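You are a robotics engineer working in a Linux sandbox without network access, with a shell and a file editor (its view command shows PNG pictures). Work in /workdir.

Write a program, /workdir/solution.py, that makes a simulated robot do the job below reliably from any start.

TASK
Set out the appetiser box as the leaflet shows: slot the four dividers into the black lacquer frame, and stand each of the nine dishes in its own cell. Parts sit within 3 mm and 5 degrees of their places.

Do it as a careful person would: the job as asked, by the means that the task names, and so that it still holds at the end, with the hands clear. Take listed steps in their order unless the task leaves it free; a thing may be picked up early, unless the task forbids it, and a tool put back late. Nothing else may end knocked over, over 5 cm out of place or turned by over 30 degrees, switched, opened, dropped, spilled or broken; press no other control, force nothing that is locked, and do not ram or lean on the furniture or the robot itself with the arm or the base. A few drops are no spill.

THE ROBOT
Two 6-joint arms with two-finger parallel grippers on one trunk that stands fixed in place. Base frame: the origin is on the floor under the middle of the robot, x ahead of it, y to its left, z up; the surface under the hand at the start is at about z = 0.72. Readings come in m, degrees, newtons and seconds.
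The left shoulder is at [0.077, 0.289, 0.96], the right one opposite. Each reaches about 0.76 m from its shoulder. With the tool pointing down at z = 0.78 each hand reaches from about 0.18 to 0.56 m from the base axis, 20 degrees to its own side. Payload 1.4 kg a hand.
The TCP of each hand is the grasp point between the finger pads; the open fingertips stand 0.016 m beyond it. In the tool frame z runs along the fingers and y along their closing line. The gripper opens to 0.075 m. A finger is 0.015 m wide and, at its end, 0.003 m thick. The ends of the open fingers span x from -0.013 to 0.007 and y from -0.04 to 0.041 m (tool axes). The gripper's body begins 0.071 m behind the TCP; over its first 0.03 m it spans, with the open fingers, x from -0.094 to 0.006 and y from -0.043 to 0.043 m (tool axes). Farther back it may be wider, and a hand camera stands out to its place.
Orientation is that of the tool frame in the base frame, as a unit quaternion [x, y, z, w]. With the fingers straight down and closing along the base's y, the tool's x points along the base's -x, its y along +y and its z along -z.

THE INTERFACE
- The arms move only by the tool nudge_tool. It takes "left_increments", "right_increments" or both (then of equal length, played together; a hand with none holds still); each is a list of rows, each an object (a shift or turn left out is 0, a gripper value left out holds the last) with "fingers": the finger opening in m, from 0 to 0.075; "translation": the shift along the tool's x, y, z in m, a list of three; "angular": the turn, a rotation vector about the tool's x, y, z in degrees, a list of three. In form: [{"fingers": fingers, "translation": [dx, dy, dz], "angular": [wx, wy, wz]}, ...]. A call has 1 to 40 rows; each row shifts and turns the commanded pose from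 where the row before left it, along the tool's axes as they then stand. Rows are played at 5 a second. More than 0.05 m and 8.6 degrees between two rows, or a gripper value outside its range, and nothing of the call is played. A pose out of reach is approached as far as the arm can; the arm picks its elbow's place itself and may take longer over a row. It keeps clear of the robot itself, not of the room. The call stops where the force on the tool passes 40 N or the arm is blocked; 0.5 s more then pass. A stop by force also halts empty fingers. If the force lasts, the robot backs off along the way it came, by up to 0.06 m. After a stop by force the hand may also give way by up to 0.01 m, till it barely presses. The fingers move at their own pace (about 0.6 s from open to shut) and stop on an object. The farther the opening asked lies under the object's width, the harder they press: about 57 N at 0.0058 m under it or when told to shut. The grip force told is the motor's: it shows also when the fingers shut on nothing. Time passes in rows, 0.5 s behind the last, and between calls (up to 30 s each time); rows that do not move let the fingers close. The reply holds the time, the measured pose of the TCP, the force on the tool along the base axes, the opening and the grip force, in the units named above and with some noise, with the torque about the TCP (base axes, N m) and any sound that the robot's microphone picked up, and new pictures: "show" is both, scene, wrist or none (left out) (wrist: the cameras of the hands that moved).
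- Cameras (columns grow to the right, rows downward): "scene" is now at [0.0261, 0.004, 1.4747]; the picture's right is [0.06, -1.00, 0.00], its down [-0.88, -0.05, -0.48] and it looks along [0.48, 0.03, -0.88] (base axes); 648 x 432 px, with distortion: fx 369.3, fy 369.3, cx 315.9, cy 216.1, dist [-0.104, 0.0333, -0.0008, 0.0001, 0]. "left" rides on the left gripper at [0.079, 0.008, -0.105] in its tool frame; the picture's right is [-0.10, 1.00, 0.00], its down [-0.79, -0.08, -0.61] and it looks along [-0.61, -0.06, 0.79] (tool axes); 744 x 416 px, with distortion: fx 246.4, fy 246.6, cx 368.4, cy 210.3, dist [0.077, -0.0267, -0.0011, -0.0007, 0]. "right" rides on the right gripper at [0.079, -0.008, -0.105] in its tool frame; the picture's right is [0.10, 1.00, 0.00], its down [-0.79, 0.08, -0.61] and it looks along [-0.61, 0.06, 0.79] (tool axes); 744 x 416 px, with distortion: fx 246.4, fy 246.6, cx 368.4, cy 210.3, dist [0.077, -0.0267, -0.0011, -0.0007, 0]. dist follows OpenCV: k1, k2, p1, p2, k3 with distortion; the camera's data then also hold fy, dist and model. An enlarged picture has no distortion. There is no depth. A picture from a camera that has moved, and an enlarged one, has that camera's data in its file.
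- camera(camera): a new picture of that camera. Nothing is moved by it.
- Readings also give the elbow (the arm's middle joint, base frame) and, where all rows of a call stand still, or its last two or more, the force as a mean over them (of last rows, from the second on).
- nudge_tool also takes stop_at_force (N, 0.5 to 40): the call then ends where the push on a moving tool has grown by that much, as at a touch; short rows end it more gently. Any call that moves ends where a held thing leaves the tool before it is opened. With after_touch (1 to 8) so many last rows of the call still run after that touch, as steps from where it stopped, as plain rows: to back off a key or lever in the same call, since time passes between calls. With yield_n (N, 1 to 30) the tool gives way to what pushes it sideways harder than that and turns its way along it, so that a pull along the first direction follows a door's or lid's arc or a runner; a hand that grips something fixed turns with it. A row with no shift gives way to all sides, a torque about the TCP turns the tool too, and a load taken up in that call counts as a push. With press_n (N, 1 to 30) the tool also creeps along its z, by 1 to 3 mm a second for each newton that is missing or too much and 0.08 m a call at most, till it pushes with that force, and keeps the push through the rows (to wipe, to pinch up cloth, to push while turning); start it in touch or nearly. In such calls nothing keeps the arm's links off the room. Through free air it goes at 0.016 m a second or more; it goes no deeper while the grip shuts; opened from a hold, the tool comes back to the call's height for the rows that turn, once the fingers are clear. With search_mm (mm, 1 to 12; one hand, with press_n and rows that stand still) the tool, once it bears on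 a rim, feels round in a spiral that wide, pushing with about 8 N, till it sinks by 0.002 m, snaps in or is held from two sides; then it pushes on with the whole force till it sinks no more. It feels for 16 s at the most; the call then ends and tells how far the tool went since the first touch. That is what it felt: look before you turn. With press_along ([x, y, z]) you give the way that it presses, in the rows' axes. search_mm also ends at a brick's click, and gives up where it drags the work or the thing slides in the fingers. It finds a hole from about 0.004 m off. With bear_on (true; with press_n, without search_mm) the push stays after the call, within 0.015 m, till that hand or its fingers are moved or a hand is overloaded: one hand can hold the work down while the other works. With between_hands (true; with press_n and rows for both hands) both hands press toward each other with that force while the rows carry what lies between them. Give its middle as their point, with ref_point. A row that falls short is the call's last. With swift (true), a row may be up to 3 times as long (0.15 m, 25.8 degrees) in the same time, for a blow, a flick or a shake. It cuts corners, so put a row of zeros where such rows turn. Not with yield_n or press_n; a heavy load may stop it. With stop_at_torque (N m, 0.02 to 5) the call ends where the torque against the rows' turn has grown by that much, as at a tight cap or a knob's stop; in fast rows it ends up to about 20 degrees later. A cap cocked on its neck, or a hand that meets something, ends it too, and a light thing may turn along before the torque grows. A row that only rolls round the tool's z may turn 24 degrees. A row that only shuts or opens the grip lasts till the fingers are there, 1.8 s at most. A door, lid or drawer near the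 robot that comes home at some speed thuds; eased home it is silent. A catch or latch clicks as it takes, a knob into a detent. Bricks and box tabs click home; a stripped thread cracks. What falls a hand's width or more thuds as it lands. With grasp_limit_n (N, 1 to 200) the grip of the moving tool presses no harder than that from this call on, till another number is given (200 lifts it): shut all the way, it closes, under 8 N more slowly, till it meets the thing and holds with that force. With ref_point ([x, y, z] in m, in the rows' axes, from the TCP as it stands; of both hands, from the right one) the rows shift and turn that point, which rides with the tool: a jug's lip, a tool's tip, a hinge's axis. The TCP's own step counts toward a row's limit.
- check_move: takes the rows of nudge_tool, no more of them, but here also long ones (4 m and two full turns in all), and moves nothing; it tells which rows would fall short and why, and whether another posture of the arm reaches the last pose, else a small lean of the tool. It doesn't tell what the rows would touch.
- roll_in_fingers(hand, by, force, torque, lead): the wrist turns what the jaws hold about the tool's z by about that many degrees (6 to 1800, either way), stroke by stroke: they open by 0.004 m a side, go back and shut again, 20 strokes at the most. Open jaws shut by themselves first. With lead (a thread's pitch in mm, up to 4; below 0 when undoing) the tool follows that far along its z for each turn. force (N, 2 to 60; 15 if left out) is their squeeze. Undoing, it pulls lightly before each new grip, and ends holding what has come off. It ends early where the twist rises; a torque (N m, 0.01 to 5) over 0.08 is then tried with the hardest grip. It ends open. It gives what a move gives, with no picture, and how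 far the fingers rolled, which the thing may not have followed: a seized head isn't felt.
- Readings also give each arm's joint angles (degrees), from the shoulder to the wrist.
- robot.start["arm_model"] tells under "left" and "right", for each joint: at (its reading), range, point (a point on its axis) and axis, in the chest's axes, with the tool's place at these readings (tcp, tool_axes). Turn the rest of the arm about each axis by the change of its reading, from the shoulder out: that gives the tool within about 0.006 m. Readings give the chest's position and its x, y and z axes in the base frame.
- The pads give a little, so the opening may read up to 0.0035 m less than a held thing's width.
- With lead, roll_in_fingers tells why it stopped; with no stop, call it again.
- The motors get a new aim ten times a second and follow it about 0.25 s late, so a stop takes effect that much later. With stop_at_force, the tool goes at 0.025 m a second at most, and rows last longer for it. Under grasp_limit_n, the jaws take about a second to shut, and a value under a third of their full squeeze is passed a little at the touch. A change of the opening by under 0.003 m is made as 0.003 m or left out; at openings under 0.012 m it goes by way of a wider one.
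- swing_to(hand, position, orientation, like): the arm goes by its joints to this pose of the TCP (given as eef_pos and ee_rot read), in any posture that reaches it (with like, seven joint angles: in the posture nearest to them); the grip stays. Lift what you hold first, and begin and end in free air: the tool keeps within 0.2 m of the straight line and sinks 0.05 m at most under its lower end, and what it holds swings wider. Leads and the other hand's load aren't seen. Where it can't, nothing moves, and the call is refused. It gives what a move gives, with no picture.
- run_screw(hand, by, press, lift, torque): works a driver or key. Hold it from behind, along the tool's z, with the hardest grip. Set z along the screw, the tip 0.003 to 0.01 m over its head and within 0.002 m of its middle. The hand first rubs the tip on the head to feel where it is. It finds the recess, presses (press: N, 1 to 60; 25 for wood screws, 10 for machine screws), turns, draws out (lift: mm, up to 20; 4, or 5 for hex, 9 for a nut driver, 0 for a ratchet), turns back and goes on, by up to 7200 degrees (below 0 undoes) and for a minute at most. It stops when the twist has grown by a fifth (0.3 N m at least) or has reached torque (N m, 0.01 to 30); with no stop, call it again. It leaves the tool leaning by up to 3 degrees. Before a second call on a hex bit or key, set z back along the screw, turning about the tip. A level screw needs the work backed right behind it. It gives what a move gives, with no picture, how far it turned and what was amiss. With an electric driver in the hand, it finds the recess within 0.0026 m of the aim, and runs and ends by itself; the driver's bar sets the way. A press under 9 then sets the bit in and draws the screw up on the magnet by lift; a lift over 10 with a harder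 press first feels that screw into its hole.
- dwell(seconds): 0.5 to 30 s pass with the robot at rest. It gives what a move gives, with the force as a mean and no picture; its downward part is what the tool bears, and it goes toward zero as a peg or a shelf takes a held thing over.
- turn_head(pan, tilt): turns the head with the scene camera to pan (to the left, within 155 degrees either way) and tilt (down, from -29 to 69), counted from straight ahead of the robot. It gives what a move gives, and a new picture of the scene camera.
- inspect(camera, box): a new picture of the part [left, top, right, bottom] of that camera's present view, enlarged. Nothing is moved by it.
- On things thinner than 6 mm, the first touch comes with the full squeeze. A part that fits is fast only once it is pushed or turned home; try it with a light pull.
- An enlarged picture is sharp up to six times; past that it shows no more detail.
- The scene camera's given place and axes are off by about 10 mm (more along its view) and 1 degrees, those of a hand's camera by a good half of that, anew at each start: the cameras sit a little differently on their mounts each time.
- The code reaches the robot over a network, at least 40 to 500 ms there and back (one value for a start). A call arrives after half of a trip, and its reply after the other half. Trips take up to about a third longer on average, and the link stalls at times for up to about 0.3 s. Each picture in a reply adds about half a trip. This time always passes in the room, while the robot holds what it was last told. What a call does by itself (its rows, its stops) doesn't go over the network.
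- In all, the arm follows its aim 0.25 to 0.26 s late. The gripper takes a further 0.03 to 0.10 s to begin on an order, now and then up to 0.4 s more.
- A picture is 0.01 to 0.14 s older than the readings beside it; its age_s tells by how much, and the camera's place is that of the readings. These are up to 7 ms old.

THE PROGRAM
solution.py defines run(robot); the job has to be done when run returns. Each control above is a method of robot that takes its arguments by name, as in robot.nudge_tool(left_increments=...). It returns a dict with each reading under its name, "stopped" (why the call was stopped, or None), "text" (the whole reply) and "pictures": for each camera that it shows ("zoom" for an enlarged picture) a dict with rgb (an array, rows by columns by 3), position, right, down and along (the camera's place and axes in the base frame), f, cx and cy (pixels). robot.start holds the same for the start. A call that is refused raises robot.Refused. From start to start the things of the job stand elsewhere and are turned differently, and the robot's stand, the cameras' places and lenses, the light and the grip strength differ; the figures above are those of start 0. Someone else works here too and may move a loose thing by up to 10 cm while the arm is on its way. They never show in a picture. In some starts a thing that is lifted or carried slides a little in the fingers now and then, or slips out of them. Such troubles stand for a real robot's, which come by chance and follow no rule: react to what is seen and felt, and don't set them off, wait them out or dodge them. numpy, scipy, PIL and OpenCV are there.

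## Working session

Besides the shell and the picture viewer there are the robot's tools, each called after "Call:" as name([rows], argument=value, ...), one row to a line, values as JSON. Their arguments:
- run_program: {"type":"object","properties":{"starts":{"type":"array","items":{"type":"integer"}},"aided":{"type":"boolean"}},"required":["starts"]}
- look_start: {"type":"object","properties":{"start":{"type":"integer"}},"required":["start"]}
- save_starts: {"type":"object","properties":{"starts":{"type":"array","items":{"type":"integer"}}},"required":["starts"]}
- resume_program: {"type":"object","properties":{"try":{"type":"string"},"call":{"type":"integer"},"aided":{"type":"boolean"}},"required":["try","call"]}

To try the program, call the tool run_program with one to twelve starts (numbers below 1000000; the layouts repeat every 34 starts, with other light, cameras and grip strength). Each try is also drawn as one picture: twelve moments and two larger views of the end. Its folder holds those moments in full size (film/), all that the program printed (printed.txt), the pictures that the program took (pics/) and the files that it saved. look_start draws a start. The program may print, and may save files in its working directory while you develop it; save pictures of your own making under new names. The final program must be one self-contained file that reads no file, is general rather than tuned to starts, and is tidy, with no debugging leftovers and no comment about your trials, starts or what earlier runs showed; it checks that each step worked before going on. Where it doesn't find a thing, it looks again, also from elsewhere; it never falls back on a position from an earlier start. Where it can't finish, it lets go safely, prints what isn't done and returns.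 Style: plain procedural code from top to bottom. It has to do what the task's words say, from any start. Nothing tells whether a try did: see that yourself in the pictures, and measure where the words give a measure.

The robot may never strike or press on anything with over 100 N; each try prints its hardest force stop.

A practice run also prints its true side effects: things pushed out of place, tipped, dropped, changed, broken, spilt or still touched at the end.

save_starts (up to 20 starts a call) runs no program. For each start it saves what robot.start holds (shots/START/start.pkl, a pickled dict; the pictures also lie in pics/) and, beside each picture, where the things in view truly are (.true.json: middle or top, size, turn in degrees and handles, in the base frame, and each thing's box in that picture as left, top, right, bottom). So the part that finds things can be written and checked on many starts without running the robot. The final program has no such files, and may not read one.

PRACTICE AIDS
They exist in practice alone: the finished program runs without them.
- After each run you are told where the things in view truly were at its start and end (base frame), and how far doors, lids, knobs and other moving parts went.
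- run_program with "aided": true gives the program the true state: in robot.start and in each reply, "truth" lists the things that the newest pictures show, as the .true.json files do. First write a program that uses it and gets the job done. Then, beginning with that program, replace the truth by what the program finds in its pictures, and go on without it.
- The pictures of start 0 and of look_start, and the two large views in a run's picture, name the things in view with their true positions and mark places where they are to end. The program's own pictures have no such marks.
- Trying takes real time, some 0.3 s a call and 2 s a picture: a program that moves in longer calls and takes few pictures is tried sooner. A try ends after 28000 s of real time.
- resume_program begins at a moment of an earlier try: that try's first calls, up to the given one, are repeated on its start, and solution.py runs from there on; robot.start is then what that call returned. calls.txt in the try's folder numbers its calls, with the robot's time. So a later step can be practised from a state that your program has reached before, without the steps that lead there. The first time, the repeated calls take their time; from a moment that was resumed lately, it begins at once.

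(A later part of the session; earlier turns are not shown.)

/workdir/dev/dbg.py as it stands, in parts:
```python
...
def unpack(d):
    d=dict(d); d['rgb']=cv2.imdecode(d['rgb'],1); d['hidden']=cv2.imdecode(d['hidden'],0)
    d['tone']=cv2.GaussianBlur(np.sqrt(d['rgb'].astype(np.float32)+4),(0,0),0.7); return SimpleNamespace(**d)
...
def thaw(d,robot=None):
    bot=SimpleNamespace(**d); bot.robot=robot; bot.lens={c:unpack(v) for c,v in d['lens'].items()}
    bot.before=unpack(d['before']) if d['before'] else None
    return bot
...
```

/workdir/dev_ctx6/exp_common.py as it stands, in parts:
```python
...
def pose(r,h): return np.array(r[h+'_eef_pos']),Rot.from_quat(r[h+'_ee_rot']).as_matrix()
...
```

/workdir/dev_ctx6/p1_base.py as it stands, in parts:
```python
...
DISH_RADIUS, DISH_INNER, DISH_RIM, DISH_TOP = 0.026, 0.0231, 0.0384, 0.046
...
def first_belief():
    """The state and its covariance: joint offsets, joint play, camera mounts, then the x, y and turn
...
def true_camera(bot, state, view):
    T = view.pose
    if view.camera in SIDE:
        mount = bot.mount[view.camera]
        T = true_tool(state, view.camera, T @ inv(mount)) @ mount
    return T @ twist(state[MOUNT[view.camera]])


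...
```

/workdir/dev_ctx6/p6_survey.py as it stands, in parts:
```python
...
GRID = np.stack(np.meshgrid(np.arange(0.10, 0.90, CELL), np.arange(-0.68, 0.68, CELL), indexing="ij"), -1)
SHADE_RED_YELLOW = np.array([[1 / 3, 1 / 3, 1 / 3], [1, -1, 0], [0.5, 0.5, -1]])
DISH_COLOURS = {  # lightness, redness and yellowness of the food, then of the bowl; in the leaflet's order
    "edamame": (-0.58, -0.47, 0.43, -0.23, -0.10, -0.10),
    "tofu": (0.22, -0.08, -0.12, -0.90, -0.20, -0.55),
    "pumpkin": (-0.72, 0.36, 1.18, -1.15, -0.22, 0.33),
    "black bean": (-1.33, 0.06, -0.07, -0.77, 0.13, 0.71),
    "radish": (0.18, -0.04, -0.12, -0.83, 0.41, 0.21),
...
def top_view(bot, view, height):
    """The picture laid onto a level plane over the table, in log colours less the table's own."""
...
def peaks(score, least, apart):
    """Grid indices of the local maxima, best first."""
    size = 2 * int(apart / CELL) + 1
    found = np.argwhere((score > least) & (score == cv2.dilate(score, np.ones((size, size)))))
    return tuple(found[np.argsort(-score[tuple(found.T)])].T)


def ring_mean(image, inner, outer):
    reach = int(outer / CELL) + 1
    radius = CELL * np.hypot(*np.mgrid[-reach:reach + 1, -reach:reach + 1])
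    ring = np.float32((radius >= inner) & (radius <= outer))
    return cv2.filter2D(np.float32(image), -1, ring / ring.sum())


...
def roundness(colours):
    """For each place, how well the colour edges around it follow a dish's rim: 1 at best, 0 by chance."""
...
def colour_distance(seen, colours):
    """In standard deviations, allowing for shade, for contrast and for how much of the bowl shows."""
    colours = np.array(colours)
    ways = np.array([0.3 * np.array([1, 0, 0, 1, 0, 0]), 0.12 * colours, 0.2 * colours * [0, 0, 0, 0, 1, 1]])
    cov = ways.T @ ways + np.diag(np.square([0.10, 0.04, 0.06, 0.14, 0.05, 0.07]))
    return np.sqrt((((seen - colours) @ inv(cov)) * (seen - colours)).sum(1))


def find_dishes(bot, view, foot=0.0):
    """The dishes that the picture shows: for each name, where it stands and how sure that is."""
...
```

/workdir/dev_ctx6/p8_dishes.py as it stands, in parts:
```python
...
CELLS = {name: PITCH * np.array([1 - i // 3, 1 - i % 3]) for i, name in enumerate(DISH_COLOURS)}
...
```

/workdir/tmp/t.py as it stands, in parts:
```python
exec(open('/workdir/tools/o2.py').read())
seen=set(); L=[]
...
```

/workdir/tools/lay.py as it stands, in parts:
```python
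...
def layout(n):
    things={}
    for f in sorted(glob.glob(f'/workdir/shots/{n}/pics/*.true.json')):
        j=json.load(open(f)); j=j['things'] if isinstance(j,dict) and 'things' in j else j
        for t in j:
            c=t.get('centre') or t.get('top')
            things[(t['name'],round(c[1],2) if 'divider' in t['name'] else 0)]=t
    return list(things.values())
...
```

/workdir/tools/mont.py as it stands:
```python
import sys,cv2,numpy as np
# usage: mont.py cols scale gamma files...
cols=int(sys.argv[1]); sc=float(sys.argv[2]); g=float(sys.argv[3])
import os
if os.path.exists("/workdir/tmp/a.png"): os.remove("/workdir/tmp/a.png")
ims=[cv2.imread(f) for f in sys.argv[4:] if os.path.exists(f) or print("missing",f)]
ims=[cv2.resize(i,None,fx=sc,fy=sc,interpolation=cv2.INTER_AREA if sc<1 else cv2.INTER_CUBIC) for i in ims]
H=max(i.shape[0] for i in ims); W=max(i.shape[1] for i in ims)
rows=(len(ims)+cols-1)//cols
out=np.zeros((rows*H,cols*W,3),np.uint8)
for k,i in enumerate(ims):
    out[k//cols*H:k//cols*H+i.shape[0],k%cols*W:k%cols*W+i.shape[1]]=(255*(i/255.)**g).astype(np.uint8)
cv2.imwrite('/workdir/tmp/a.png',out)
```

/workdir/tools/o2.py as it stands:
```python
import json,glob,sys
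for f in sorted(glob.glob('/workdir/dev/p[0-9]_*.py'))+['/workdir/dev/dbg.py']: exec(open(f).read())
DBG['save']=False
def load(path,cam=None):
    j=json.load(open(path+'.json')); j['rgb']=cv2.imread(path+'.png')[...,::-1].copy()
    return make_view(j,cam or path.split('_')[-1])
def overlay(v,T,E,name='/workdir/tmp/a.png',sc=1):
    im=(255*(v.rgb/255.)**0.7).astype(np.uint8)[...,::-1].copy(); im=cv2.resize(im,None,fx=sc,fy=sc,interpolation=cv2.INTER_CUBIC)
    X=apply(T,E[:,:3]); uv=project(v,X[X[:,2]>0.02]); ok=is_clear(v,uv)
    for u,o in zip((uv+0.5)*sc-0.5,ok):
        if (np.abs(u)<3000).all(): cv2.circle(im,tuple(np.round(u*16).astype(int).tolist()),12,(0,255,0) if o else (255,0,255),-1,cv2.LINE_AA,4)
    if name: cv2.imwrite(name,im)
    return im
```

View /workdir/runs/034_start133/film.png

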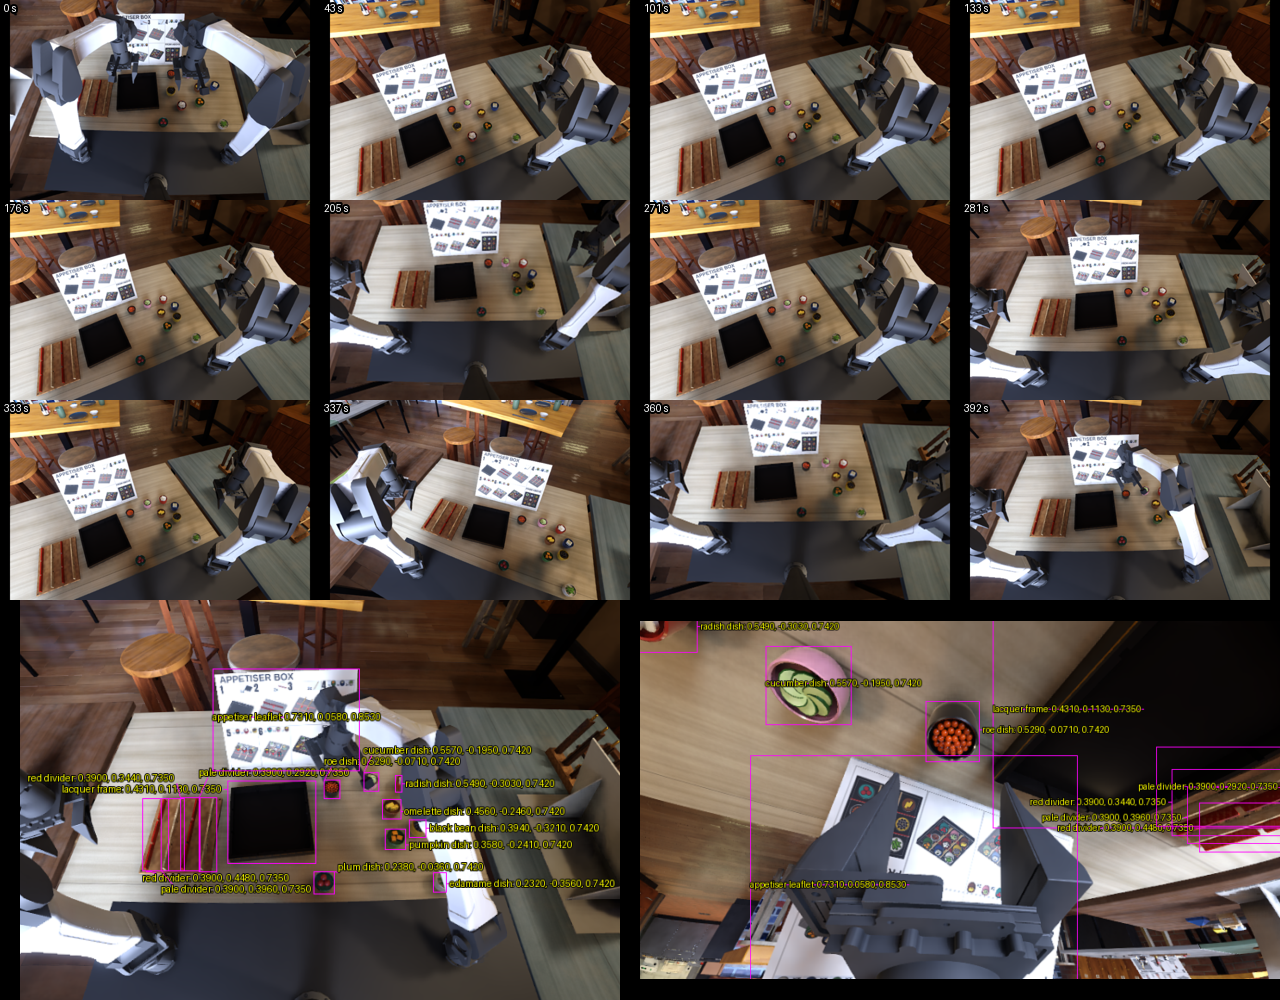

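```bash
cd /workdir && grep -v "^        lag" runs/034_start133/log.txt | grep -n -E "aside|== |survey|PRINT|#16[3-9]|#17[0-3]|#20[3-9]|#21[01]" | cut -c1-330; grep -h TRUTH runs/034_start133/log.txt | tail -1 | tr ')' '\n' | grep -i leaf
```

```text
6:   survey scene (-22, 52) 9 [2, 2] [0.4324 0.1206 0.1121]
19:   survey scene (-22, 52) 9 [2, 2] [0.4163 0.1168 0.119 ]
32:   survey scene (0, 58) 9 [2, 2] [0.4164 0.1158 0.1158]
33:== frame [0.4164 0.1158 0.1158] ['black bean', 'radish', 'roe']
37:   aside black bean right namespace(spot=array([ 0.38, -0.32]), tilt=0, take_yaw=31.749456770321498, put_yaw=-3.5763343749973022)
52:   survey scene (0, 68) 9 [2, 2] [0.4157 0.1141 0.1143]
53:== frame [0.4157 0.1141 0.1143] ['radish', 'roe']
57:   aside radish right namespace(spot=array([ 0.54, -0.3 ]), tilt=5, take_yaw=31.16735128352606, put_yaw=3.313077793191161e-14)
60:PRINT Setback: the radish dish has gone from under the hand
70:   survey scene (0, 68) 9 [2, 2] [0.4155 0.1135 0.1136]
71:== frame [0.4155 0.1135 0.1136] ['radish', 'roe']
75:   aside radish right namespace(spot=array([ 0.54, -0.3 ]), tilt=5, take_yaw=34.892244451777735, put_yaw=3.313077793191161e-14)
106:   survey right (0, 68) 8 [2, 2] [0.4156 0.1139 0.1139]
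107:== frame [0.4156 0.1139 0.1139] ['roe']
111:   aside roe right namespace(spot=array([ 0.3 , -0.68]), tilt=15, take_yaw=24.515851263940156, put_yaw=-57.72435568542236)
114:      #164 231.1s r ['take_dish', 'move_dish'] 4 p=[0.5456, -0.0814, 0.7632] w=0.0699 g=0.1 F=[-4.1, -1.5, 0.2]  
117:      #166 233.4s r ['grip', 'close_on_dish'] 1 p=[0.547, -0.0815, 0.763] w=0.051 g=29.0 F=[-5.8, -2.8, 1.1]  
118:      #167 234.6s r ['carry_dish', 'bring_dish'] 3 p=[0.5453, -0.0813, 0.77] w=0.051 g=28.4 F=[0.3, -0.4, -2.3]  
119:      #168 241.8s r ['carry_dish', 'bring_dish'] 40 p=[0.3452, -0.5875, 0.835] w=0.051 g=28.8 F=[1.2, -0.8, -1.3] STOP stopped in row 33 (right hand): the arm was blocked; the commanded pose is now the measured one TEXT the right forearm leant on something, up to 10 N stops so far: 1
120:      #169 243.1s r ['carry_dish', 'bring_dish'] 3 p=[0.3439, -0.5852, 0.8418] w=0.051 g=28.7 F=[-1.0, -0.7, -1.2]  TEXT stops so far: 1
121:      #170 250.1s r ['carry_dish', 'bring_dish'] 32 p=[0.544, -0.0806, 0.7908] w=0.051 g=28.7 F=[-0.1, -0.5, -0.2]  TEXT stops so far: 1
122:      #171 253.0s r ['carry_dish', 'stand_dish'] 11 p=[0.5435, -0.0811, 0.7629] w=0.051 g=28.4 F=[-5.9, -3.5, 3.2]  TEXT stops so far: 1
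123:      #172 254.0s r ['grip', 'stand_dish'] 1 p=[0.5431, -0.0803, 0.7616] w=0.0701 g=0.0 F=[-2.5, -1.5, 1.5]  TEXT stops so far: 1
124:      #173 255.7s r ['rise', 'put_on_spot'] 5 p=[0.5423, -0.0796, 0.7993] w=0.0701 g=0.0 F=[0.5, -0.3, -0.4]  TEXT stops so far: 1
125:PRINT Setback: stopped in row 33 (right hand): the arm was blocked; the commanded pose is now the measured one
135:   survey scene (0, 68) 9 [2, 2] [0.4154 0.1136 0.1132]
136:== frame [0.4154 0.1136 0.1132] ['roe']
140:   aside roe right namespace(spot=array([ 0.3 , -0.68]), tilt=15, take_yaw=24.748935100558388, put_yaw=-57.72435568542236)
146:      #203 292.5s r ['grip', 'close_on_dish'] 1 p=[0.5419, -0.0791, 0.7625] w=0.051 g=28.6 F=[0.3, 0.1, 0.1]  TEXT stops so far: 1
147:      #204 293.7s r ['carry_dish', 'bring_dish'] 3 p=[0.5412, -0.0793, 0.7686] w=0.051 g=28.5 F=[-0.6, 0.4, -1.8]  TEXT stops so far: 1
148:      #205 302.9s r ['carry_dish', 'bring_dish'] 40 p=[0.3527, -0.7505, 0.8431] w=0.051 g=28.4 F=[-1.4, 4.6, 1.3] STOP stopped in row 40 (right hand): the arm was blocked (forearm on something outside); the commanded pose is now the measured one TEXT the right forearm leant on something, up to 30 N stops so far: 2
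149:      #206 304.2s r ['carry_dish', 'bring_dish'] 3 p=[0.35, -0.7465, 0.846] w=0.051 g=28.4 F=[-1.3, 0.7, -0.5]  TEXT the right forearm leant on something, up to 7 N stops so far: 2
150:      #207 312.6s r ['carry_dish', 'bring_dish'] 39 p=[0.5288, -0.0683, 0.8054] w=0.051 g=28.5 F=[-5.1, -2.5, -0.8]  TEXT the right forearm leant on something, up to 6 N stops so far: 2
151:      #208 315.5s r ['carry_dish', 'stand_dish'] 11 p=[0.5288, -0.0652, 0.7781] w=0.051 g=28.9 F=[0.3, -0.2, 0.1]  TEXT stops so far: 2
152:PRINT Setback: the right hand fell short of its goal
155:      #209 316.4s l ['grip', 'back_off'] 1 p=[0.2317, 0.461, 0.9981] w=0.075 g=0.0 F=[-0.9, 0.0, 0.3]  TEXT stops so far: 2
156:      #210 317.2s l ['back_off', 'run'] 1 p=[0.2317, 0.461, 0.9981] w=0.075 g=0.1 F=[-0.1, -1.3, 0.3]  TEXT stops so far: 2
157:      #211 319.0s r ['set_down', 'back_off'] 8 p=[0.5285, -0.0657, 0.7634] w=0.051 g=28.6 F=[-2.9, -2.2, 0.3] STOP stopped in row 6 (right hand): the force on the tool changed by as much as was asked; the commanded pose now lies on the row's line, as far along as the tool got TEXT stops so far: 2
179:   survey right (0, 68) 8 [2, 2] [0.4155 0.1132 0.1127]
180:== frame [0.4155 0.1132 0.1127] ['roe']
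184:   aside roe right None
185:PRINT Setback: the roe dish is out of reach
196:PRINT Not done: a red divider, a red divider, a pale divider, a pale divider, the edamame dish, the tofu dish, the pumpkin dish, the black bean dish, the radish dish, the roe dish, the omelette dish, the cucumber dish, the plum dish
, ('appetiser leaflet', [0.731, 0.058, 0.853], -87.0, 0
```

```bash
cd /workdir && python3 - <<'E'
import json,glob,collections
S=collections.defaultdict(set)
for f in sorted(glob.glob('shots/*/pics/*.true.json')+glob.glob('shots/*/*.true.json')):
    s=int(f.split('/')[1]); j=json.load(open(f))
    T=j if isinstance(j,list) else j.get('things',j)
    for t in T:
        if not any(k in t['name'] for k in('dish','divider')): S[s%34].add((t['name'].replace(' leaflet','').replace('lacquer ',''),tuple(round(x,2) for x in t['centre']),tuple(round(x,2) for x in t['size']) if 'leaf' in t['name'] else '',round(t['yaw'])))
for k in sorted(S): print(k,[x for x in sorted(S[k]) if x[0]!='frame'])
E
```

```text
0 [('sushi boat', (0.43, 0.89, 0.87), (0.42, 0.19, 0.27), 180)]
1 []
2 []
3 [('lantern', (0.33, -0.81, 0.87), (0.42, 0.19, 0.27), 0)]
4 [('sushi boat', (0.43, 0.74, 0.87), (0.42, 0.19, 0.27), 180)]
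5 []
6 []
7 []
8 []
9 [('sushi boat', (0.48, 0.74, 0.87), (0.42, 0.19, 0.27), 180)]
10 []
11 [('lantern', (0.38, -0.71, 0.87), (0.42, 0.19, 0.27), 0)]
12 [('sushi boat', (0.43, 0.79, 0.87), (0.42, 0.19, 0.27), 180)]
13 []
14 []
15 [('grooved post', (0.55, -0.89, 0.84), '', 0), ('lantern', (0.38, -0.71, 0.87), (0.42, 0.19, 0.27), 0)]
16 []
17 []
18 []
19 [('lantern', (0.48, -0.71, 0.87), (0.42, 0.19, 0.27), 0)]
20 []
21 []
22 [('sushi boat', (0.43, 0.74, 0.87), (0.42, 0.19, 0.27), 180)]
23 [('lantern', (0.38, -0.81, 0.87), (0.42, 0.19, 0.27), 0)]
24 []
25 []
26 []
27 []
28 [('sushi boat', (0.43, 0.79, 0.87), (0.42, 0.19, 0.27), 180)]
29 []
30 [('sushi boat', (0.48, 0.79, 0.87), (0.42, 0.19, 0.27), 180)]
31 [('appetiser', (0.73, 0.06, 0.85), (0.42, 0.19, 0.27), -87)]
32 []
33 []
```

```bash
cd /workdir && grep -v "^        lag" runs/034_start112/log.txt | grep -A22 -m1 "== tofu" | cut -c1-250; ls runs/034_start112 | grep -E "^(d|f)1[0-9][0-9]" | tail -22 | tr '\n' ' '; echo; for s in 121 133 149; do grep -v "^        lag" runs/034_start$s/log.txt | grep -B7 "gone from under" | cut -c1-200; done
```

```text
== tofu [ 0.3791 -0.0095 -0.0178]
      #257 460.3s r ['travel', 'examine'] 1 p=[0.2382, -0.4512, 0.9991] w=0.075 g=0.0 F=[-0.9, 0.5, -0.7]  
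      #258 462.8s r ['travel', 'examine'] 9 p=[0.1954, -0.1345, 0.8517] w=0.075 g=0.0 F=[-0.1, -0.6, 0.8]  
   [101] standing_dish_r found=86 share=0.72 surprise=1.3/1.3
   set tofu right namespace(spot=array([ 0.4524, -0.0109]), tilt=5, take_yaw=-5.7161327985206825, put_yaw=36.38219924117504)
      #264 466.1s r ['take_dish', 'move_dish'] 5 p=[0.2175, -0.1336, 0.7923] w=0.0699 g=0.1 F=[-1.4, 0.2, 1.7]  
   [102] standing_dish_r found=4 share=0.03 surprise=3.3/3.3
PRINT Setback: the tofu dish has gone from under the hand
TRUTH [('lacquer frame', [0.386, -0.001, 0.735], -90.0, 0), ('red divider', [0.349, -0.001, 0.739], -90.0, 0), ('pale divider', [0.386, 0.036, 0.739], 0.0, 0), ('red divider', [0.422, -0.001, 0.739], -90.0, 0), ('pale divider', [0.386, -0.037, 0.739]
CASE 265
      #266 468.0s l ['grip', 'back_off'] 1 p=[0.2178, 0.4523, 1.0024] w=0.075 g=0.0 F=[-1.0, -0.1, -0.8]  
      #267 468.9s l ['back_off', 'run'] 1 p=[0.2178, 0.4524, 1.0024] w=0.075 g=0.1 F=[0.0, -0.5, 0.3]  
      #268 469.8s r ['grip', 'back_off'] 1 p=[0.2169, -0.1344, 0.7918] w=0.075 g=0.0 F=[-0.4, -0.2, 0.9]  
      #269 471.4s r ['back_off', 'run'] 5 p=[0.216, -0.1348, 0.8318] w=0.075 g=0.1 F=[-0.5, 0.0, -1.2]  
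      #270 472.3s r ['travel', 'park'] 1 p=[0.2164, -0.1346, 0.832] w=0.075 g=0.0 F=[-0.4, 0.9, -1.4]  
      #271 474.8s r ['travel', 'park'] 9 p=[0.236, -0.4502, 1.0009] w=0.075 g=0.0 F=[-1.3, 1.1, -1.8]  
   [103] frame_s found=1113 share=0.82 surprise=0.7/0.6
   survey scene (0, 58) 9 [0, 0] [ 0.3791 -0.0096 -0.0183]
   [104] standing_dish_s found=101 share=0.84 surprise=2.1/2.1
   HEAD edamame [-0.14  1.65  0.  ] TRUE [-1.3  2.7]
== tofu [ 0.3793 -0.0095 -0.018 ]
      #276 480.2s r ['travel', 'examine'] 1 p=[0.2359, -0.4505, 1.0009] w=0.075 g=0.0 F=[-1.6, 1.5, -1.0]  
      #277 482.7s r ['travel', 'examine'] 9 p=[0.1948, -0.1343, 0.8509] w=0.075 g=0.0 F=[-2.4, -1.9, -0.1]  
d100_standing_dish_s0.jpg d101_standing_dish_r0.jpg d102_standing_dish_r0.jpg d103_frame_s0.jpg d103_frame_s1.jpg d104_standing_dish_s0.jpg d105_standing_dish_r0.jpg d106_standing_dish_r0.jpg d107_frame_s0.jpg d107_frame_s1.jpg d108_standing_dish_s0.jpg d109_standing_dish_r0.jpg d110_standing_dish_r0.jpg d111_frame_s0.jpg d111_frame_s1.jpg d112_standing_dish_s0.jpg d113_standing_dish_r0.jpg d114_standing_dish_r0.jpg f102_standing_dish_r.pkl f106_standing_dish_r.pkl f110_standing_dish_r.pkl f114_standing_dish_r.pkl 
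== black bean [0.4321 0.0182 0.0552]
      #477 755.1s r ['travel', 'examine'] 1 p=[0.2143, -0.4461, 1.0006] w=0.0749 g=0.0 F=[0.4, -0.6, 1.2]  
      #478 757.6s r ['travel', 'examine'] 9 p=[0.4992, -0.3989, 0.852] w=0.0749 g=0.1 F=[-4.2, 0.6, 0.2]  
   [180] standing_dish_r found=119 share=0.99 surprise=0.9/0.9
   set black bean right namespace(spot=array([0.4281, 0.0914]), tilt=20, take_yaw=-12.663543981598279, put_yaw=46.76155052463542)
      #483 760.7s r ['take_dish', 'move_dish'] 5 p=[0.5128, -0.4011, 0.7877] w=0.0698 g=0.0 F=[-1.4, 0.2, 1.3]  
   [181] standing_dish_r found=0 share=0.00 surprise=0.0/0.0
PRINT Setback: the black bean dish has gone from under the hand
== frame [0.4157 0.1141 0.1143] ['radish', 'roe']
      #80 113.5s r ['travel', 'examine'] 1 p=[0.2256, -0.4559, 1.0017] w=0.0748 g=0.1 F=[0.9, -1.5, 0.0]  
      #81 116.1s r ['travel', 'examine'] 10 p=[0.3247, -0.1423, 0.8522] w=0.0748 g=0.0 F=[-2.1, -0.3, 0.7]  
   [14] standing_dish_r found=102 share=0.85 surprise=1.7/1.7
   aside radish right namespace(spot=array([ 0.54, -0.3 ]), tilt=5, take_yaw=31.16735128352606, put_yaw=3.313077793191161e-14)
      #86 119.0s r ['take_dish', 'move_dish'] 4 p=[0.3345, -0.1335, 0.7887] w=0.0699 g=0.1 F=[-0.2, -1.6, 1.1]  
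   [15] standing_dish_r found=0 share=0.00 surprise=0.0/0.0
PRINT Setback: the radish dish has gone from under the hand
== frame [ 0.5562  0.1167 -0.1177] ['pumpkin', 'black bean', 'roe']
      #43 55.4s r ['travel', 'examine'] 1 p=[0.2217, -0.4454, 1.0038] w=0.075 g=0.0 F=[-0.9, 0.6, -0.8]  
      #44 58.3s r ['travel', 'examine'] 12 p=[0.5542, -0.1142, 0.8503] w=0.075 g=0.2 F=[-4.6, -1.2, -1.0]  
   [10] standing_dish_r found=103 share=0.86 surprise=2.1/2.1
   aside pumpkin right namespace(spot=array([ 0.54, -0.28]), tilt=20, take_yaw=20.97148300464451, put_yaw=2.385944030388846)
      #49 60.6s r ['take_dish', 'move_dish'] 4 p=[0.5679, -0.1084, 0.7905] w=0.07 g=0.2 F=[0.6, 0.3, 0.9]  
   [11] standing_dish_r found=13 share=0.11 surprise=4.9/4.9
PRINT Setback: the pumpkin dish has gone from under the hand
```

```bash
cd /workdir/runs && python3 ../tools/mont.py 3 0.6 1 034_start112/d101_*.jpg 034_start112/d102_*.jpg 034_start112/d106_*.jpg 034_start121/d181_*.jpg 034_start133/d015_*.jpg 034_start149/d011_*.jpg
```

```text
(no output)
```

View /workdir/tmp/a.png

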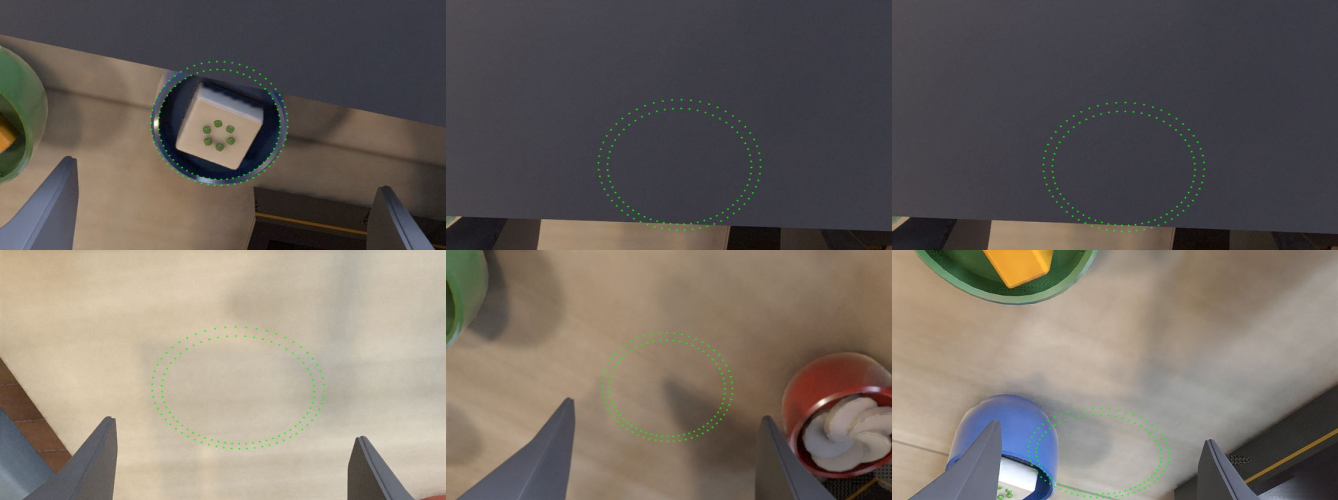

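```bash
cd /workdir && ls runs/034_start112/pics | sed -n '1,400p' | grep png | awk -F_ '$1>=254 && $1<=266' | tr '\n' ' '; python3 tools/mont.py 2 1 0.7 runs/034_start112/pics/259_right.png runs/034_start112/pics/25[3-6]_scene.png | head -3
```

```text
254_zoom.png 259_scene.png 260_zoom.png 264_right.png 265_zoom.png missing runs/034_start112/pics/259_right.png
missing runs/034_start112/pics/25[3-6]_scene.pngTraceback (most recent call last):
  File "/workdir/tools/mont.py", line 8, in <module>
    H=max(i.shape[0] for i in ims); W=max(i.shape[1] for i in ims)
ValueError: max() iterable argument is empty
```

View /workdir/tmp/a.png

```text
The path /workdir/tmp/a.png does not exist. Please provide a valid path.
```

```bash
cd /workdir && python3 tools/mont.py 2 1 0.6 runs/034_start112/pics/259_scene.png runs/034_start112/pics/264_right.png; ls runs/034_start112/pics | grep png | awk -F_ '$1>=264 && $1<=275' | tr '\n' ' '
```

```text
264_right.png 265_zoom.png 269_zoom.png 271_zoom.png 
```

View /workdir/tmp/a.png

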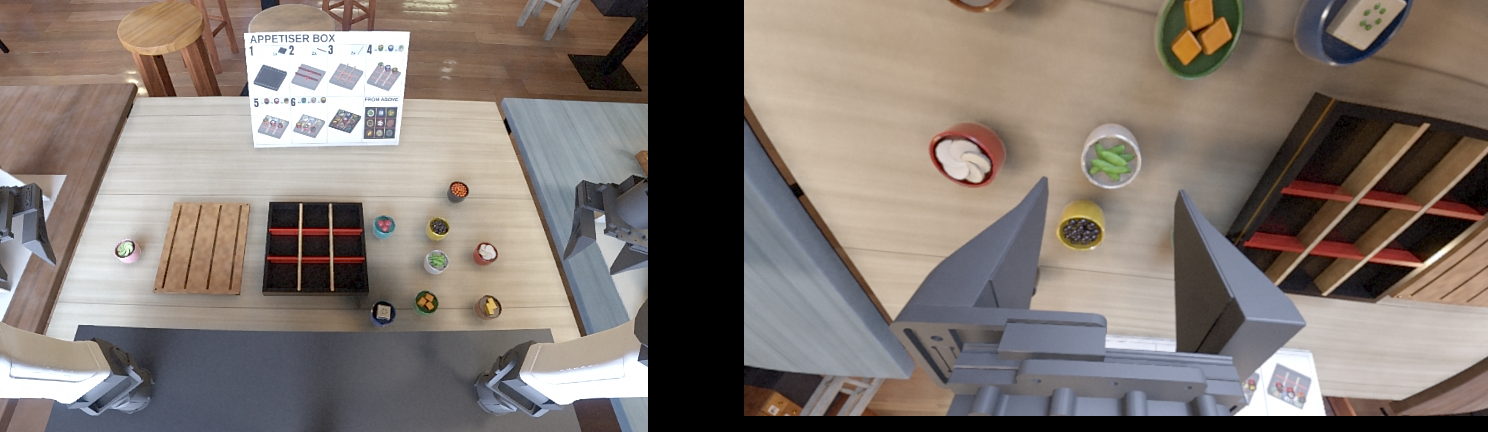

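```bash
cd /workdir && cat > tmp/plate.py <<'E'
exec(open('/workdir/tools/o2.py').read())
bot=thaw(pickle.load(open('runs/034_start112/bot265.pkl','rb')))
def ray(v,uv):
    T=true_camera(bot,bot.state,v)
    xy=cv2.undistortPoints(np.float64([[uv]]),np.array([[v.focal[0],0,v.centre[0]],[0,v.focal[1],v.centre[1]],[0,0,1]]),np.array(v.dist if v.dist is not None else [0]*5,float))[0,0]
    return T[:3,3],T[:3,:3]@np.r_[xy,1]
def at(r,z): return r[0]+r[1]*(z-r[0][2])/r[1][2]
h=load('runs/034_start112/pics/259_scene')
f=unpack(pickle.load(open('runs/034_start112/f102_standing_dish_r.pkl','rb'))['views'][0])
def edge_row(v,col,lo,hi):
    g=v.tone[lo:hi,col-3:col+4].sum((1,2)); return lo+np.abs(g[2:]-g[:-2]).argmax()+1
R=[ray(h,(c,edge_row(h,c,318,340))) for c in (82,200,300,440,546)]
F=[ray(f,(c,edge_row(f,c,330,400))) for c in (200,300,420)]
for z in (0.76,0.78,0.80,0.81,0.82,0.83,0.84):
    print(z,[at(r,z)[:2].round(3) for r in R],[at(r,z)[:2].round(3) for r in F])
print(F[0][0],bot.table_edge)
E
python3 tmp/plate.py
```

```text
0.76 [array([0.188, 0.489]), array([0.182, 0.232]), array([0.177, 0.026]), array([ 0.17 , -0.264]), array([ 0.165, -0.499])] [array([ 0.247, -0.188]), array([ 0.248, -0.166]), array([ 0.249, -0.14 ])]
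0.78 [array([0.184, 0.476]), array([0.177, 0.226]), array([0.173, 0.025]), array([ 0.166, -0.256]), array([ 0.162, -0.484])] [array([ 0.228, -0.182]), array([ 0.229, -0.164]), array([ 0.229, -0.142])]
0.8 [array([0.179, 0.462]), array([0.173, 0.219]), array([0.169, 0.025]), array([ 0.162, -0.249]), array([ 0.158, -0.47 ])] [array([ 0.208, -0.176]), array([ 0.209, -0.161]), array([ 0.209, -0.143])]
0.81 [array([0.177, 0.455]), array([0.171, 0.216]), array([0.167, 0.024]), array([ 0.16 , -0.245]), array([ 0.156, -0.463])] [array([ 0.199, -0.173]), array([ 0.199, -0.16 ]), array([ 0.2  , -0.144])]
0.82 [array([0.175, 0.448]), array([0.169, 0.213]), array([0.165, 0.024]), array([ 0.158, -0.241]), array([ 0.154, -0.456])] [array([ 0.189, -0.17 ]), array([ 0.189, -0.159]), array([ 0.19 , -0.145])]
0.83 [array([0.173, 0.442]), array([0.167, 0.21 ]), array([0.163, 0.024]), array([ 0.156, -0.237]), array([ 0.152, -0.449])] [array([ 0.179, -0.167]), array([ 0.18 , -0.157]), array([ 0.18 , -0.146])]
0.84 [array([0.171, 0.435]), array([0.165, 0.206]), array([0.161, 0.023]), array([ 0.154, -0.234]), array([ 0.15 , -0.442])] [array([ 0.169, -0.164]), array([ 0.17 , -0.156]), array([ 0.17 , -0.147])]
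[ 0.123  -0.1503  0.8877] 0.2040000000000001
```

```bash
cd /workdir && cat > tmp/t1.py <<'E'
exec(open('/workdir/tools/o2.py').read())
import re
bot=thaw(pickle.load(open('runs/034_start133/bot173.pkl','rb')))
print({k:v.round(3) for k,v in bot.dishes.items()})
fs=sorted(glob.glob('runs/034_start133/pics/*_scene.png'),key=lambda f:int(f.split('/')[-1].split('_')[0]))
for f in fs[:24]:
    v=load(f[:-4]); d=find_dishes(bot,v)
    print(f[-13:-10],np.round(v.pose[:3,2],2),{k[:3]:round(float(s),1) for k,(p,s) in d.items() if s<4},'missing',[k for k in CELLS if k not in d])
E
python3 tmp/t1.py
```

```text
{'tofu': array([ 0.466, -0.346]), 'pumpkin': array([ 0.35, -0.24]), 'black bean': array([ 0.388, -0.32 ]), 'radish': array([ 0.54 , -0.296]), 'omelette': array([ 0.45 , -0.244]), 'cucumber': array([ 0.548, -0.192]), 'plum': array([ 0.226, -0.038]), 'roe': array([ 0.533, -0.082])}
000 [ 0.43  0.01 -0.9 ] {'eda': 2.4} missing ['omelette', 'cucumber']
008 [ 0.53 -0.   -0.85] {} missing ['edamame']
009 [ 0.53 -0.   -0.85] {} missing ['edamame']
011 [ 0.57 -0.23 -0.79] {} missing ['edamame']
012 [ 0.57 -0.23 -0.79] {} missing ['edamame']
013 [ 0.53 -0.   -0.85] {} missing ['edamame']
014 [ 0.53 -0.   -0.85] {} missing ['edamame']
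031 [ 0.53 -0.   -0.85] {} missing ['edamame']
033 [ 0.57 -0.23 -0.79] {} missing ['edamame']
034 [ 0.57 -0.23 -0.79] {'eda': 1.0} missing []
035 [ 0.53 -0.   -0.85] {} missing ['edamame']
036 [ 0.53 -0.   -0.85] {} missing ['edamame']
054 [ 0.53 -0.   -0.85] {} missing ['edamame']
079 [ 0.53 -0.   -0.85] {} missing ['edamame']
081 [ 0.57 -0.23 -0.79] {} missing ['edamame']
082 [ 0.57 -0.23 -0.79] {} missing ['edamame']
083 [ 0.57  0.23 -0.79] {} missing ['edamame']
084 [ 0.57  0.23 -0.79] {} missing ['edamame']
085 [ 0.38  0.   -0.93] {'eda': 1.5} missing []
086 [ 0.38  0.   -0.93] {'eda': 1.6} missing []
087 [ 0.53  0.   -0.85] {} missing ['edamame']
088 [ 0.53  0.   -0.85] {} missing ['edamame']
106 [ 0.53  0.   -0.85] {'rad': 4.0} missing ['edamame']
108 [ 0.57 -0.23 -0.79] {'rad': 3.3} missing ['edamame']
```

```bash
cd /workdir && python3 - <<'E'
import cv2,numpy as np
a=cv2.imread('runs/034_start133/pics/079_scene.png')[200:380,380:648]; b=cv2.imread('runs/034_start133/pics/085_scene.png')[130:310,380:648]
im=cv2.resize(np.hstack([a,b]),None,fx=2.5,fy=2.5,interpolation=cv2.INTER_CUBIC)
cv2.imwrite('tmp/a.png',(255*(im/255.)**0.7).astype(np.uint8))
E
cat >> tmp/t1.py <<'E'
v=load(fs[13][:-4]); colours,valid=top_view(bot,v,DISH_RIM); r=roundness(colours)
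m=norm(GRID-[0.225,-0.356],axis=2)<0.02; i=np.unravel_index(np.argmax(r*m),r.shape)
seen=np.hstack([ring_mean(colours,*ring)[i]@SHADE_RED_YELLOW.T for ring in ((0,0.014),(0.019,0.025))])
print(GRID[i],r[i],ring_mean(valid,0,0.028)[i],seen.round(2),DISH_COLOURS['edamame'],[round(float(colour_distance(seen[None],c)[0]),1) for c in DISH_COLOURS.values()])
E
python3 tmp/t1.py | tail -1
```

```text
[ 0.226 -0.356] 0.476929 1.0 [-0.79 -0.32  0.5  -0.54  0.    0.16] (-0.58, -0.47, 0.43, -0.23, -0.1, -0.1) [5.0, 13.9, 12.9, 13.3, 13.9, 14.7, 11.6, 8.7, 14.4]
```

View /workdir/tmp/a.png

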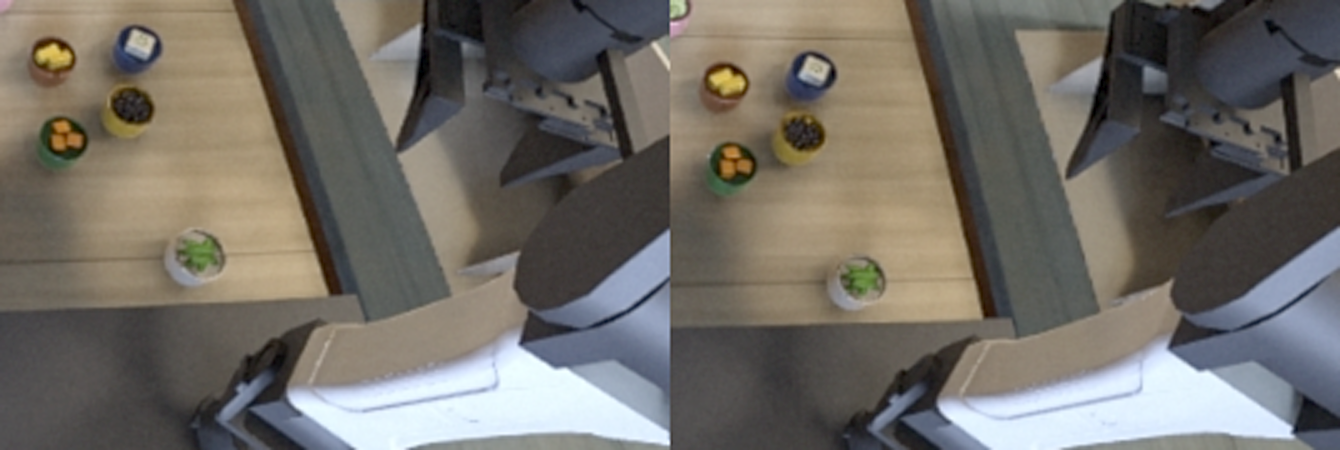

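```bash
cd /workdir && cat tools/sv.py | head -40; ls shots | wc -l; ls shots/5 shots/5/pics; ls runs | wc -l; ls runs/*/pics/*_scene.png | wc -l; nproc
```

```text
exec(open('/workdir/tools/o2.py').read())
sys.path.insert(0,'/workdir/tools'); from lay import layout
NAMES=['edamame','tofu','pumpkin','black bean','radish','roe','omelette','cucumber','plum']
def shot(n):
    import pickle
    s=pickle.load(open(f'/workdir/shots/{n}/start.pkl','rb'))
    DBG['say']=0
    import io,contextlib
    with contextlib.redirect_stdout(io.StringIO()): bot=new_bot(SimpleNamespace(start=s))
    vs={c:make_view(s['pictures'][c],c) for c in ('scene','left','right')}
    for c in SIDE: hide_grippers(bot,vs[c])
    return bot,vs,layout(n)
def surveys():
    import pickle,io,contextlib
    for f in sorted(glob.glob('/workdir/runs/017_start*/survey.pkl')):
        d=pickle.load(open(f,'rb')); DBG['say']=0
        with contextlib.redirect_stdout(io.StringIO()): bot=new_bot(SimpleNamespace(start=d['start']))
        yield f.split('start')[1].split('/')[0],bot,make_view(d['full']['pictures']['scene'],'scene'),d['full']['truth'],d
38
shots/5:
pics
start.pkl

shots/5/pics:
000_left.json
000_left.png
000_left.true.json
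000_right.json
000_right.png
000_right.true.json
000_scene.json
000_scene.png
000_scene.true.json
89
1517
2
```

```bash
cd /workdir && cat tools/lay.py && cat > tmp/cands.py <<'E'
exec(open('/workdir/tools/o2.py').read())
sys.path.insert(0,'/workdir/tools'); from lay import layout
import os
out=[]; done=set()
for d in sorted(glob.glob('runs/*_start*')):
    s=int(d.split('start')[1]); r=int(d[5:8])
    if s in done or r<17 or r in (26,28,29,30,31,32,33): continue
    fs=sorted(glob.glob(d+'/pics/*_scene.png'),key=lambda f:int(f.split('/')[-1].split('_')[0]))[1:2]
    if not fs or int(fs[0].split('/')[-1].split('_')[0])>12: continue
    done.add(s); v=load(fs[0][:-4]); bot=SimpleNamespace(state=first_belief()[0])
    colours,valid=top_view(bot,v,DISH_RIM); round_=roundness(colours)*(ring_mean(valid,0,0.028)>0.8); spots=peaks(round_,0.3,0.024)
    seen=np.hstack([ring_mean(colours,*ring)[spots]@SHADE_RED_YELLOW.T for ring in ((0,0.014),(0.019,0.025),(0.042,0.056))])
    out.append((s,GRID[spots],round_[spots],seen,layout(s)))
pickle.dump(out,open('tmp/cands.pkl','wb')); print(len(out)); print(out[0][4])
E
python3 tmp/cands.py | cut -c1-600
```

```text
import json,glob,numpy as np
def layout(n):
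    things={}
    for f in sorted(glob.glob(f'/workdir/shots/{n}/pics/*.true.json')):
        j=json.load(open(f)); j=j['things'] if isinstance(j,dict) and 'things' in j else j
        for t in j:
            c=t.get('centre') or t.get('top')
            things[(t['name'],round(c[1],2) if 'divider' in t['name'] else 0)]=t
    return list(things.values())
if __name__=='__main__':
    for n in range(34):
        L=layout(n); F=[t for t in L if 'frame' in t['name']]; D=[t['centre'] for t in L if 'divider' in t['name']]; S=np.array([t['centre'] for t in L if 'dish' in t['name']])
        print(n,'frame',np.round(F[0]['centre'][:2],2) if F else None,round((F[0]['yaw']+45)%90-45) if F else None,'rack',D[0][0] if D else None,min(d[1] for d in D) if D else None,len(D),'dishes',len(S),S[:,:2].min(0).round(2),S[:,:2].max(0).round(2))
40
[]
```

```bash
cd /workdir && sed -i 's/layout(s))/layout(s%34))/' tmp/cands.py && python3 tmp/cands.py | head -1 && cat > tmp/ev.py <<'E'
exec(open('/workdir/tools/o2.py').read())
C=pickle.load(open('tmp/cands.pkl','rb')); names=list(DISH_COLOURS)
def dist(seen,colours,cast,local):
    seen=seen[:,:6]-local*np.tile(np.clip(seen[:,6:],[-.5,-.08,-.2],[.5,.08,.2]),2); colours=np.array(colours)
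    ways=np.array([0.3*np.array([1,0,0,1,0,0]),0.12*colours,0.2*colours*[0,0,0,0,1,1],np.tile(cast,2)])
    cov=ways.T@ways+np.diag(np.square([0.10,0.04,0.06,0.14,0.05,0.07]))
    return np.sqrt((((seen-colours)@inv(cov))*(seen-colours)).sum(1))
for cast,local in (((0,0,0),0),((-.1,.04,.1),0),((-.15,.06,.15),0),((0,.06,.15),0),((0,0,0),0.7),((-.1,.04,.1),0.7)):
    T=[];F=[];X=[]
    for s,G,r,seen,L in C:
        P={t['name'][:-5]:np.array(t['centre'][:2]) for t in L if 'dish' in t['name']}
        sure=np.array([12*r-dist(seen,c,np.array(cast),local) for c in DISH_COLOURS.values()])
        near=np.array([norm(G-P[n],axis=1) if n in P else np.ones(len(G)) for n in names])
        for i,n in enumerate(names):
            if n not in P or near[i].min()>0.035: continue
            j=np.argmax(np.where(near[i]<0.035,sure[i],-99)); T.append((round(sure[i,j],1),n[:3],s)); X.append(sure[i,j]-np.delete(sure[:,j],i).max())
        if len(P)==9:
            f=near.min(0)>0.045
            if f.any(): F.append(round(sure[:,f].max(),1))
    print(cast,local,len(T),[(float(a),b) for a,b,c in sorted(T)[:6]],'false',[float(x) for x in sorted(F)[-4:]],'conf',np.sort(X)[:3].round(1))
E
python3 tmp/ev.py
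```

```text
40
(0, 0, 0) 0 350 [(-3.9, 'roe'), (-2.7, 'tof'), (-2.5, 'tof'), (-1.1, 'cuc'), (1.2, 'eda'), (1.3, 'eda')] false [0.4, 0.5, 0.7, 0.9] conf [-2.8 -1.2  0.4]
(-0.1, 0.04, 0.1) 0 350 [(-3.1, 'roe'), (-1.4, 'tof'), (-0.1, 'tof'), (1.6, 'eda'), (2.6, 'cuc'), (2.6, 'eda')] false [0.8, 0.9, 1.0, 1.4] conf [-2.2  0.5  0.9]
(-0.15, 0.06, 0.15) 0 350 [(-2.9, 'roe'), (-1.3, 'tof'), (0.3, 'tof'), (1.6, 'eda'), (2.7, 'cuc'), (2.8, 'eda')] false [1.1, 1.3, 1.5, 1.6] conf [-2.   0.1  0.5]
(0, 0.06, 0.15) 0 350 [(-2.7, 'roe'), (-1.1, 'tof'), (0.5, 'tof'), (1.6, 'eda'), (2.6, 'cuc'), (2.7, 'eda')] false [1.2, 1.5, 1.5, 1.9] conf [-1.7  0.2  0.3]
(0, 0, 0) 0.7 350 [(-3.2, 'roe'), (-1.0, 'tof'), (-1.0, 'tof'), (1.2, 'eda'), (2.3, 'cuc'), (3.0, 'cuc')] false [0.7, 0.9, 1.3, 1.7] conf [-2.   1.5  1.6]
(-0.1, 0.04, 0.1) 0.7 350 [(-2.7, 'roe'), (-0.8, 'tof'), (0.5, 'tof'), (1.5, 'eda'), (3.0, 'cuc'), (3.0, 'eda')] false [1.1, 1.3, 1.4, 1.7] conf [-1.7  0.3  0.7]
```

```bash
cd /workdir && grep -n -E "^ *(35[4-8])\b" runs/034_start106/calls.txt | cut -c1-160; grep -E "#35[3-7] " runs/034_start106/log.txt | cut -c1-170;  grep -E "^ *(48[1-3])\b" runs/034_start116/calls.txt | cut -c1-160; grep -E "#48[0-3] " runs/034_start116/log.txt | cut -c1-170; grep -h TRUTH runs/034_start106/log.txt | tr ')' '\n' | grep "black bean" ; grep -h TRUTH runs/034_start116/log.txt | tr ')' '\n' | grep "roe"
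```

```text
354:354 537.9 s nudge_tool
355:355 539.0 s nudge_tool
356:356 541.0 s nudge_tool
357:357 541.8 s nudge_tool
358:358 542.6 s nudge_tool
      #354 537.9s r ['grip', 'close_on_dish'] 1 p=[0.6071, -0.2647, 0.7629] w=0.051 g=25.9 F=[-4.1, -0.2, 0.1]  
      #355 539.0s r ['carry_dish', 'bring_dish'] 3 p=[0.6065, -0.2641, 0.77] w=0.051 g=26.3 F=[5.6, 0.4, -2.6]  
      #356 541.0s r ['carry_dish', 'bring_dish'] 26 p=[0.5884, -0.24, 0.8326] w=0.026 g=0.0 F=[-0.5, 0.3, -0.2] STOP stopped in row 6 (right hand): the held thing left th
      #357 541.8s l ['grip', 'back_off'] 1 p=[0.222, 0.4509, 1.006] w=0.075 g=0.1 F=[0.3, 0.1, -0.3]  
481 715.6 s nudge_tool
482 719.1 s nudge_tool
483 720.0 s nudge_tool
      #480 714.4s r ['grip', 'close_on_dish'] 1 p=[0.5704, -0.1119, 0.7655] w=0.0509 g=27.1 F=[-2.0, -1.2, -0.3]  
      #481 715.6s r ['carry_dish', 'bring_dish'] 3 p=[0.5686, -0.1121, 0.7723] w=0.0505 g=26.1 F=[-1.8, -0.6, -1.7]  
      #482 719.1s r ['carry_dish', 'bring_dish'] 14 p=[0.4291, -0.0713, 0.8362] w=0.016 g=0.0 F=[-2.6, -1.2, 0.0] STOP stopped in row 12 (right hand): the held thing left
      #483 720.0s l ['grip', 'back_off'] 1 p=[0.2312, 0.458, 0.9997] w=0.0749 g=0.0 F=[-0.1, -0.7, -0.2]  
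, ('black bean dish', [0.573, -0.135, 0.746], 23.0, 90
, ('black bean dish', [0.573, -0.135, 0.746], 14.0, 90
, ('black bean dish', [0.573, -0.135, 0.746], 14.0, 90
, ('black bean dish', [0.573, -0.135, 0.746], 14.0, 90
, ('black bean dish', [0.573, -0.135, 0.746], 14.0, 90
, ('roe dish', [0.569, -0.116, 0.742], -100.0, 0
, ('roe dish', [0.324, -0.259, 0.746], 159.0, 90
, ('roe dish', [0.324, -0.259, 0.746], 159.0, 90
, ('roe dish', [0.324, -0.259, 0.746], 159.0, 90
, ('roe dish', [0.324, -0.259, 0.746], 159.0, 90
```

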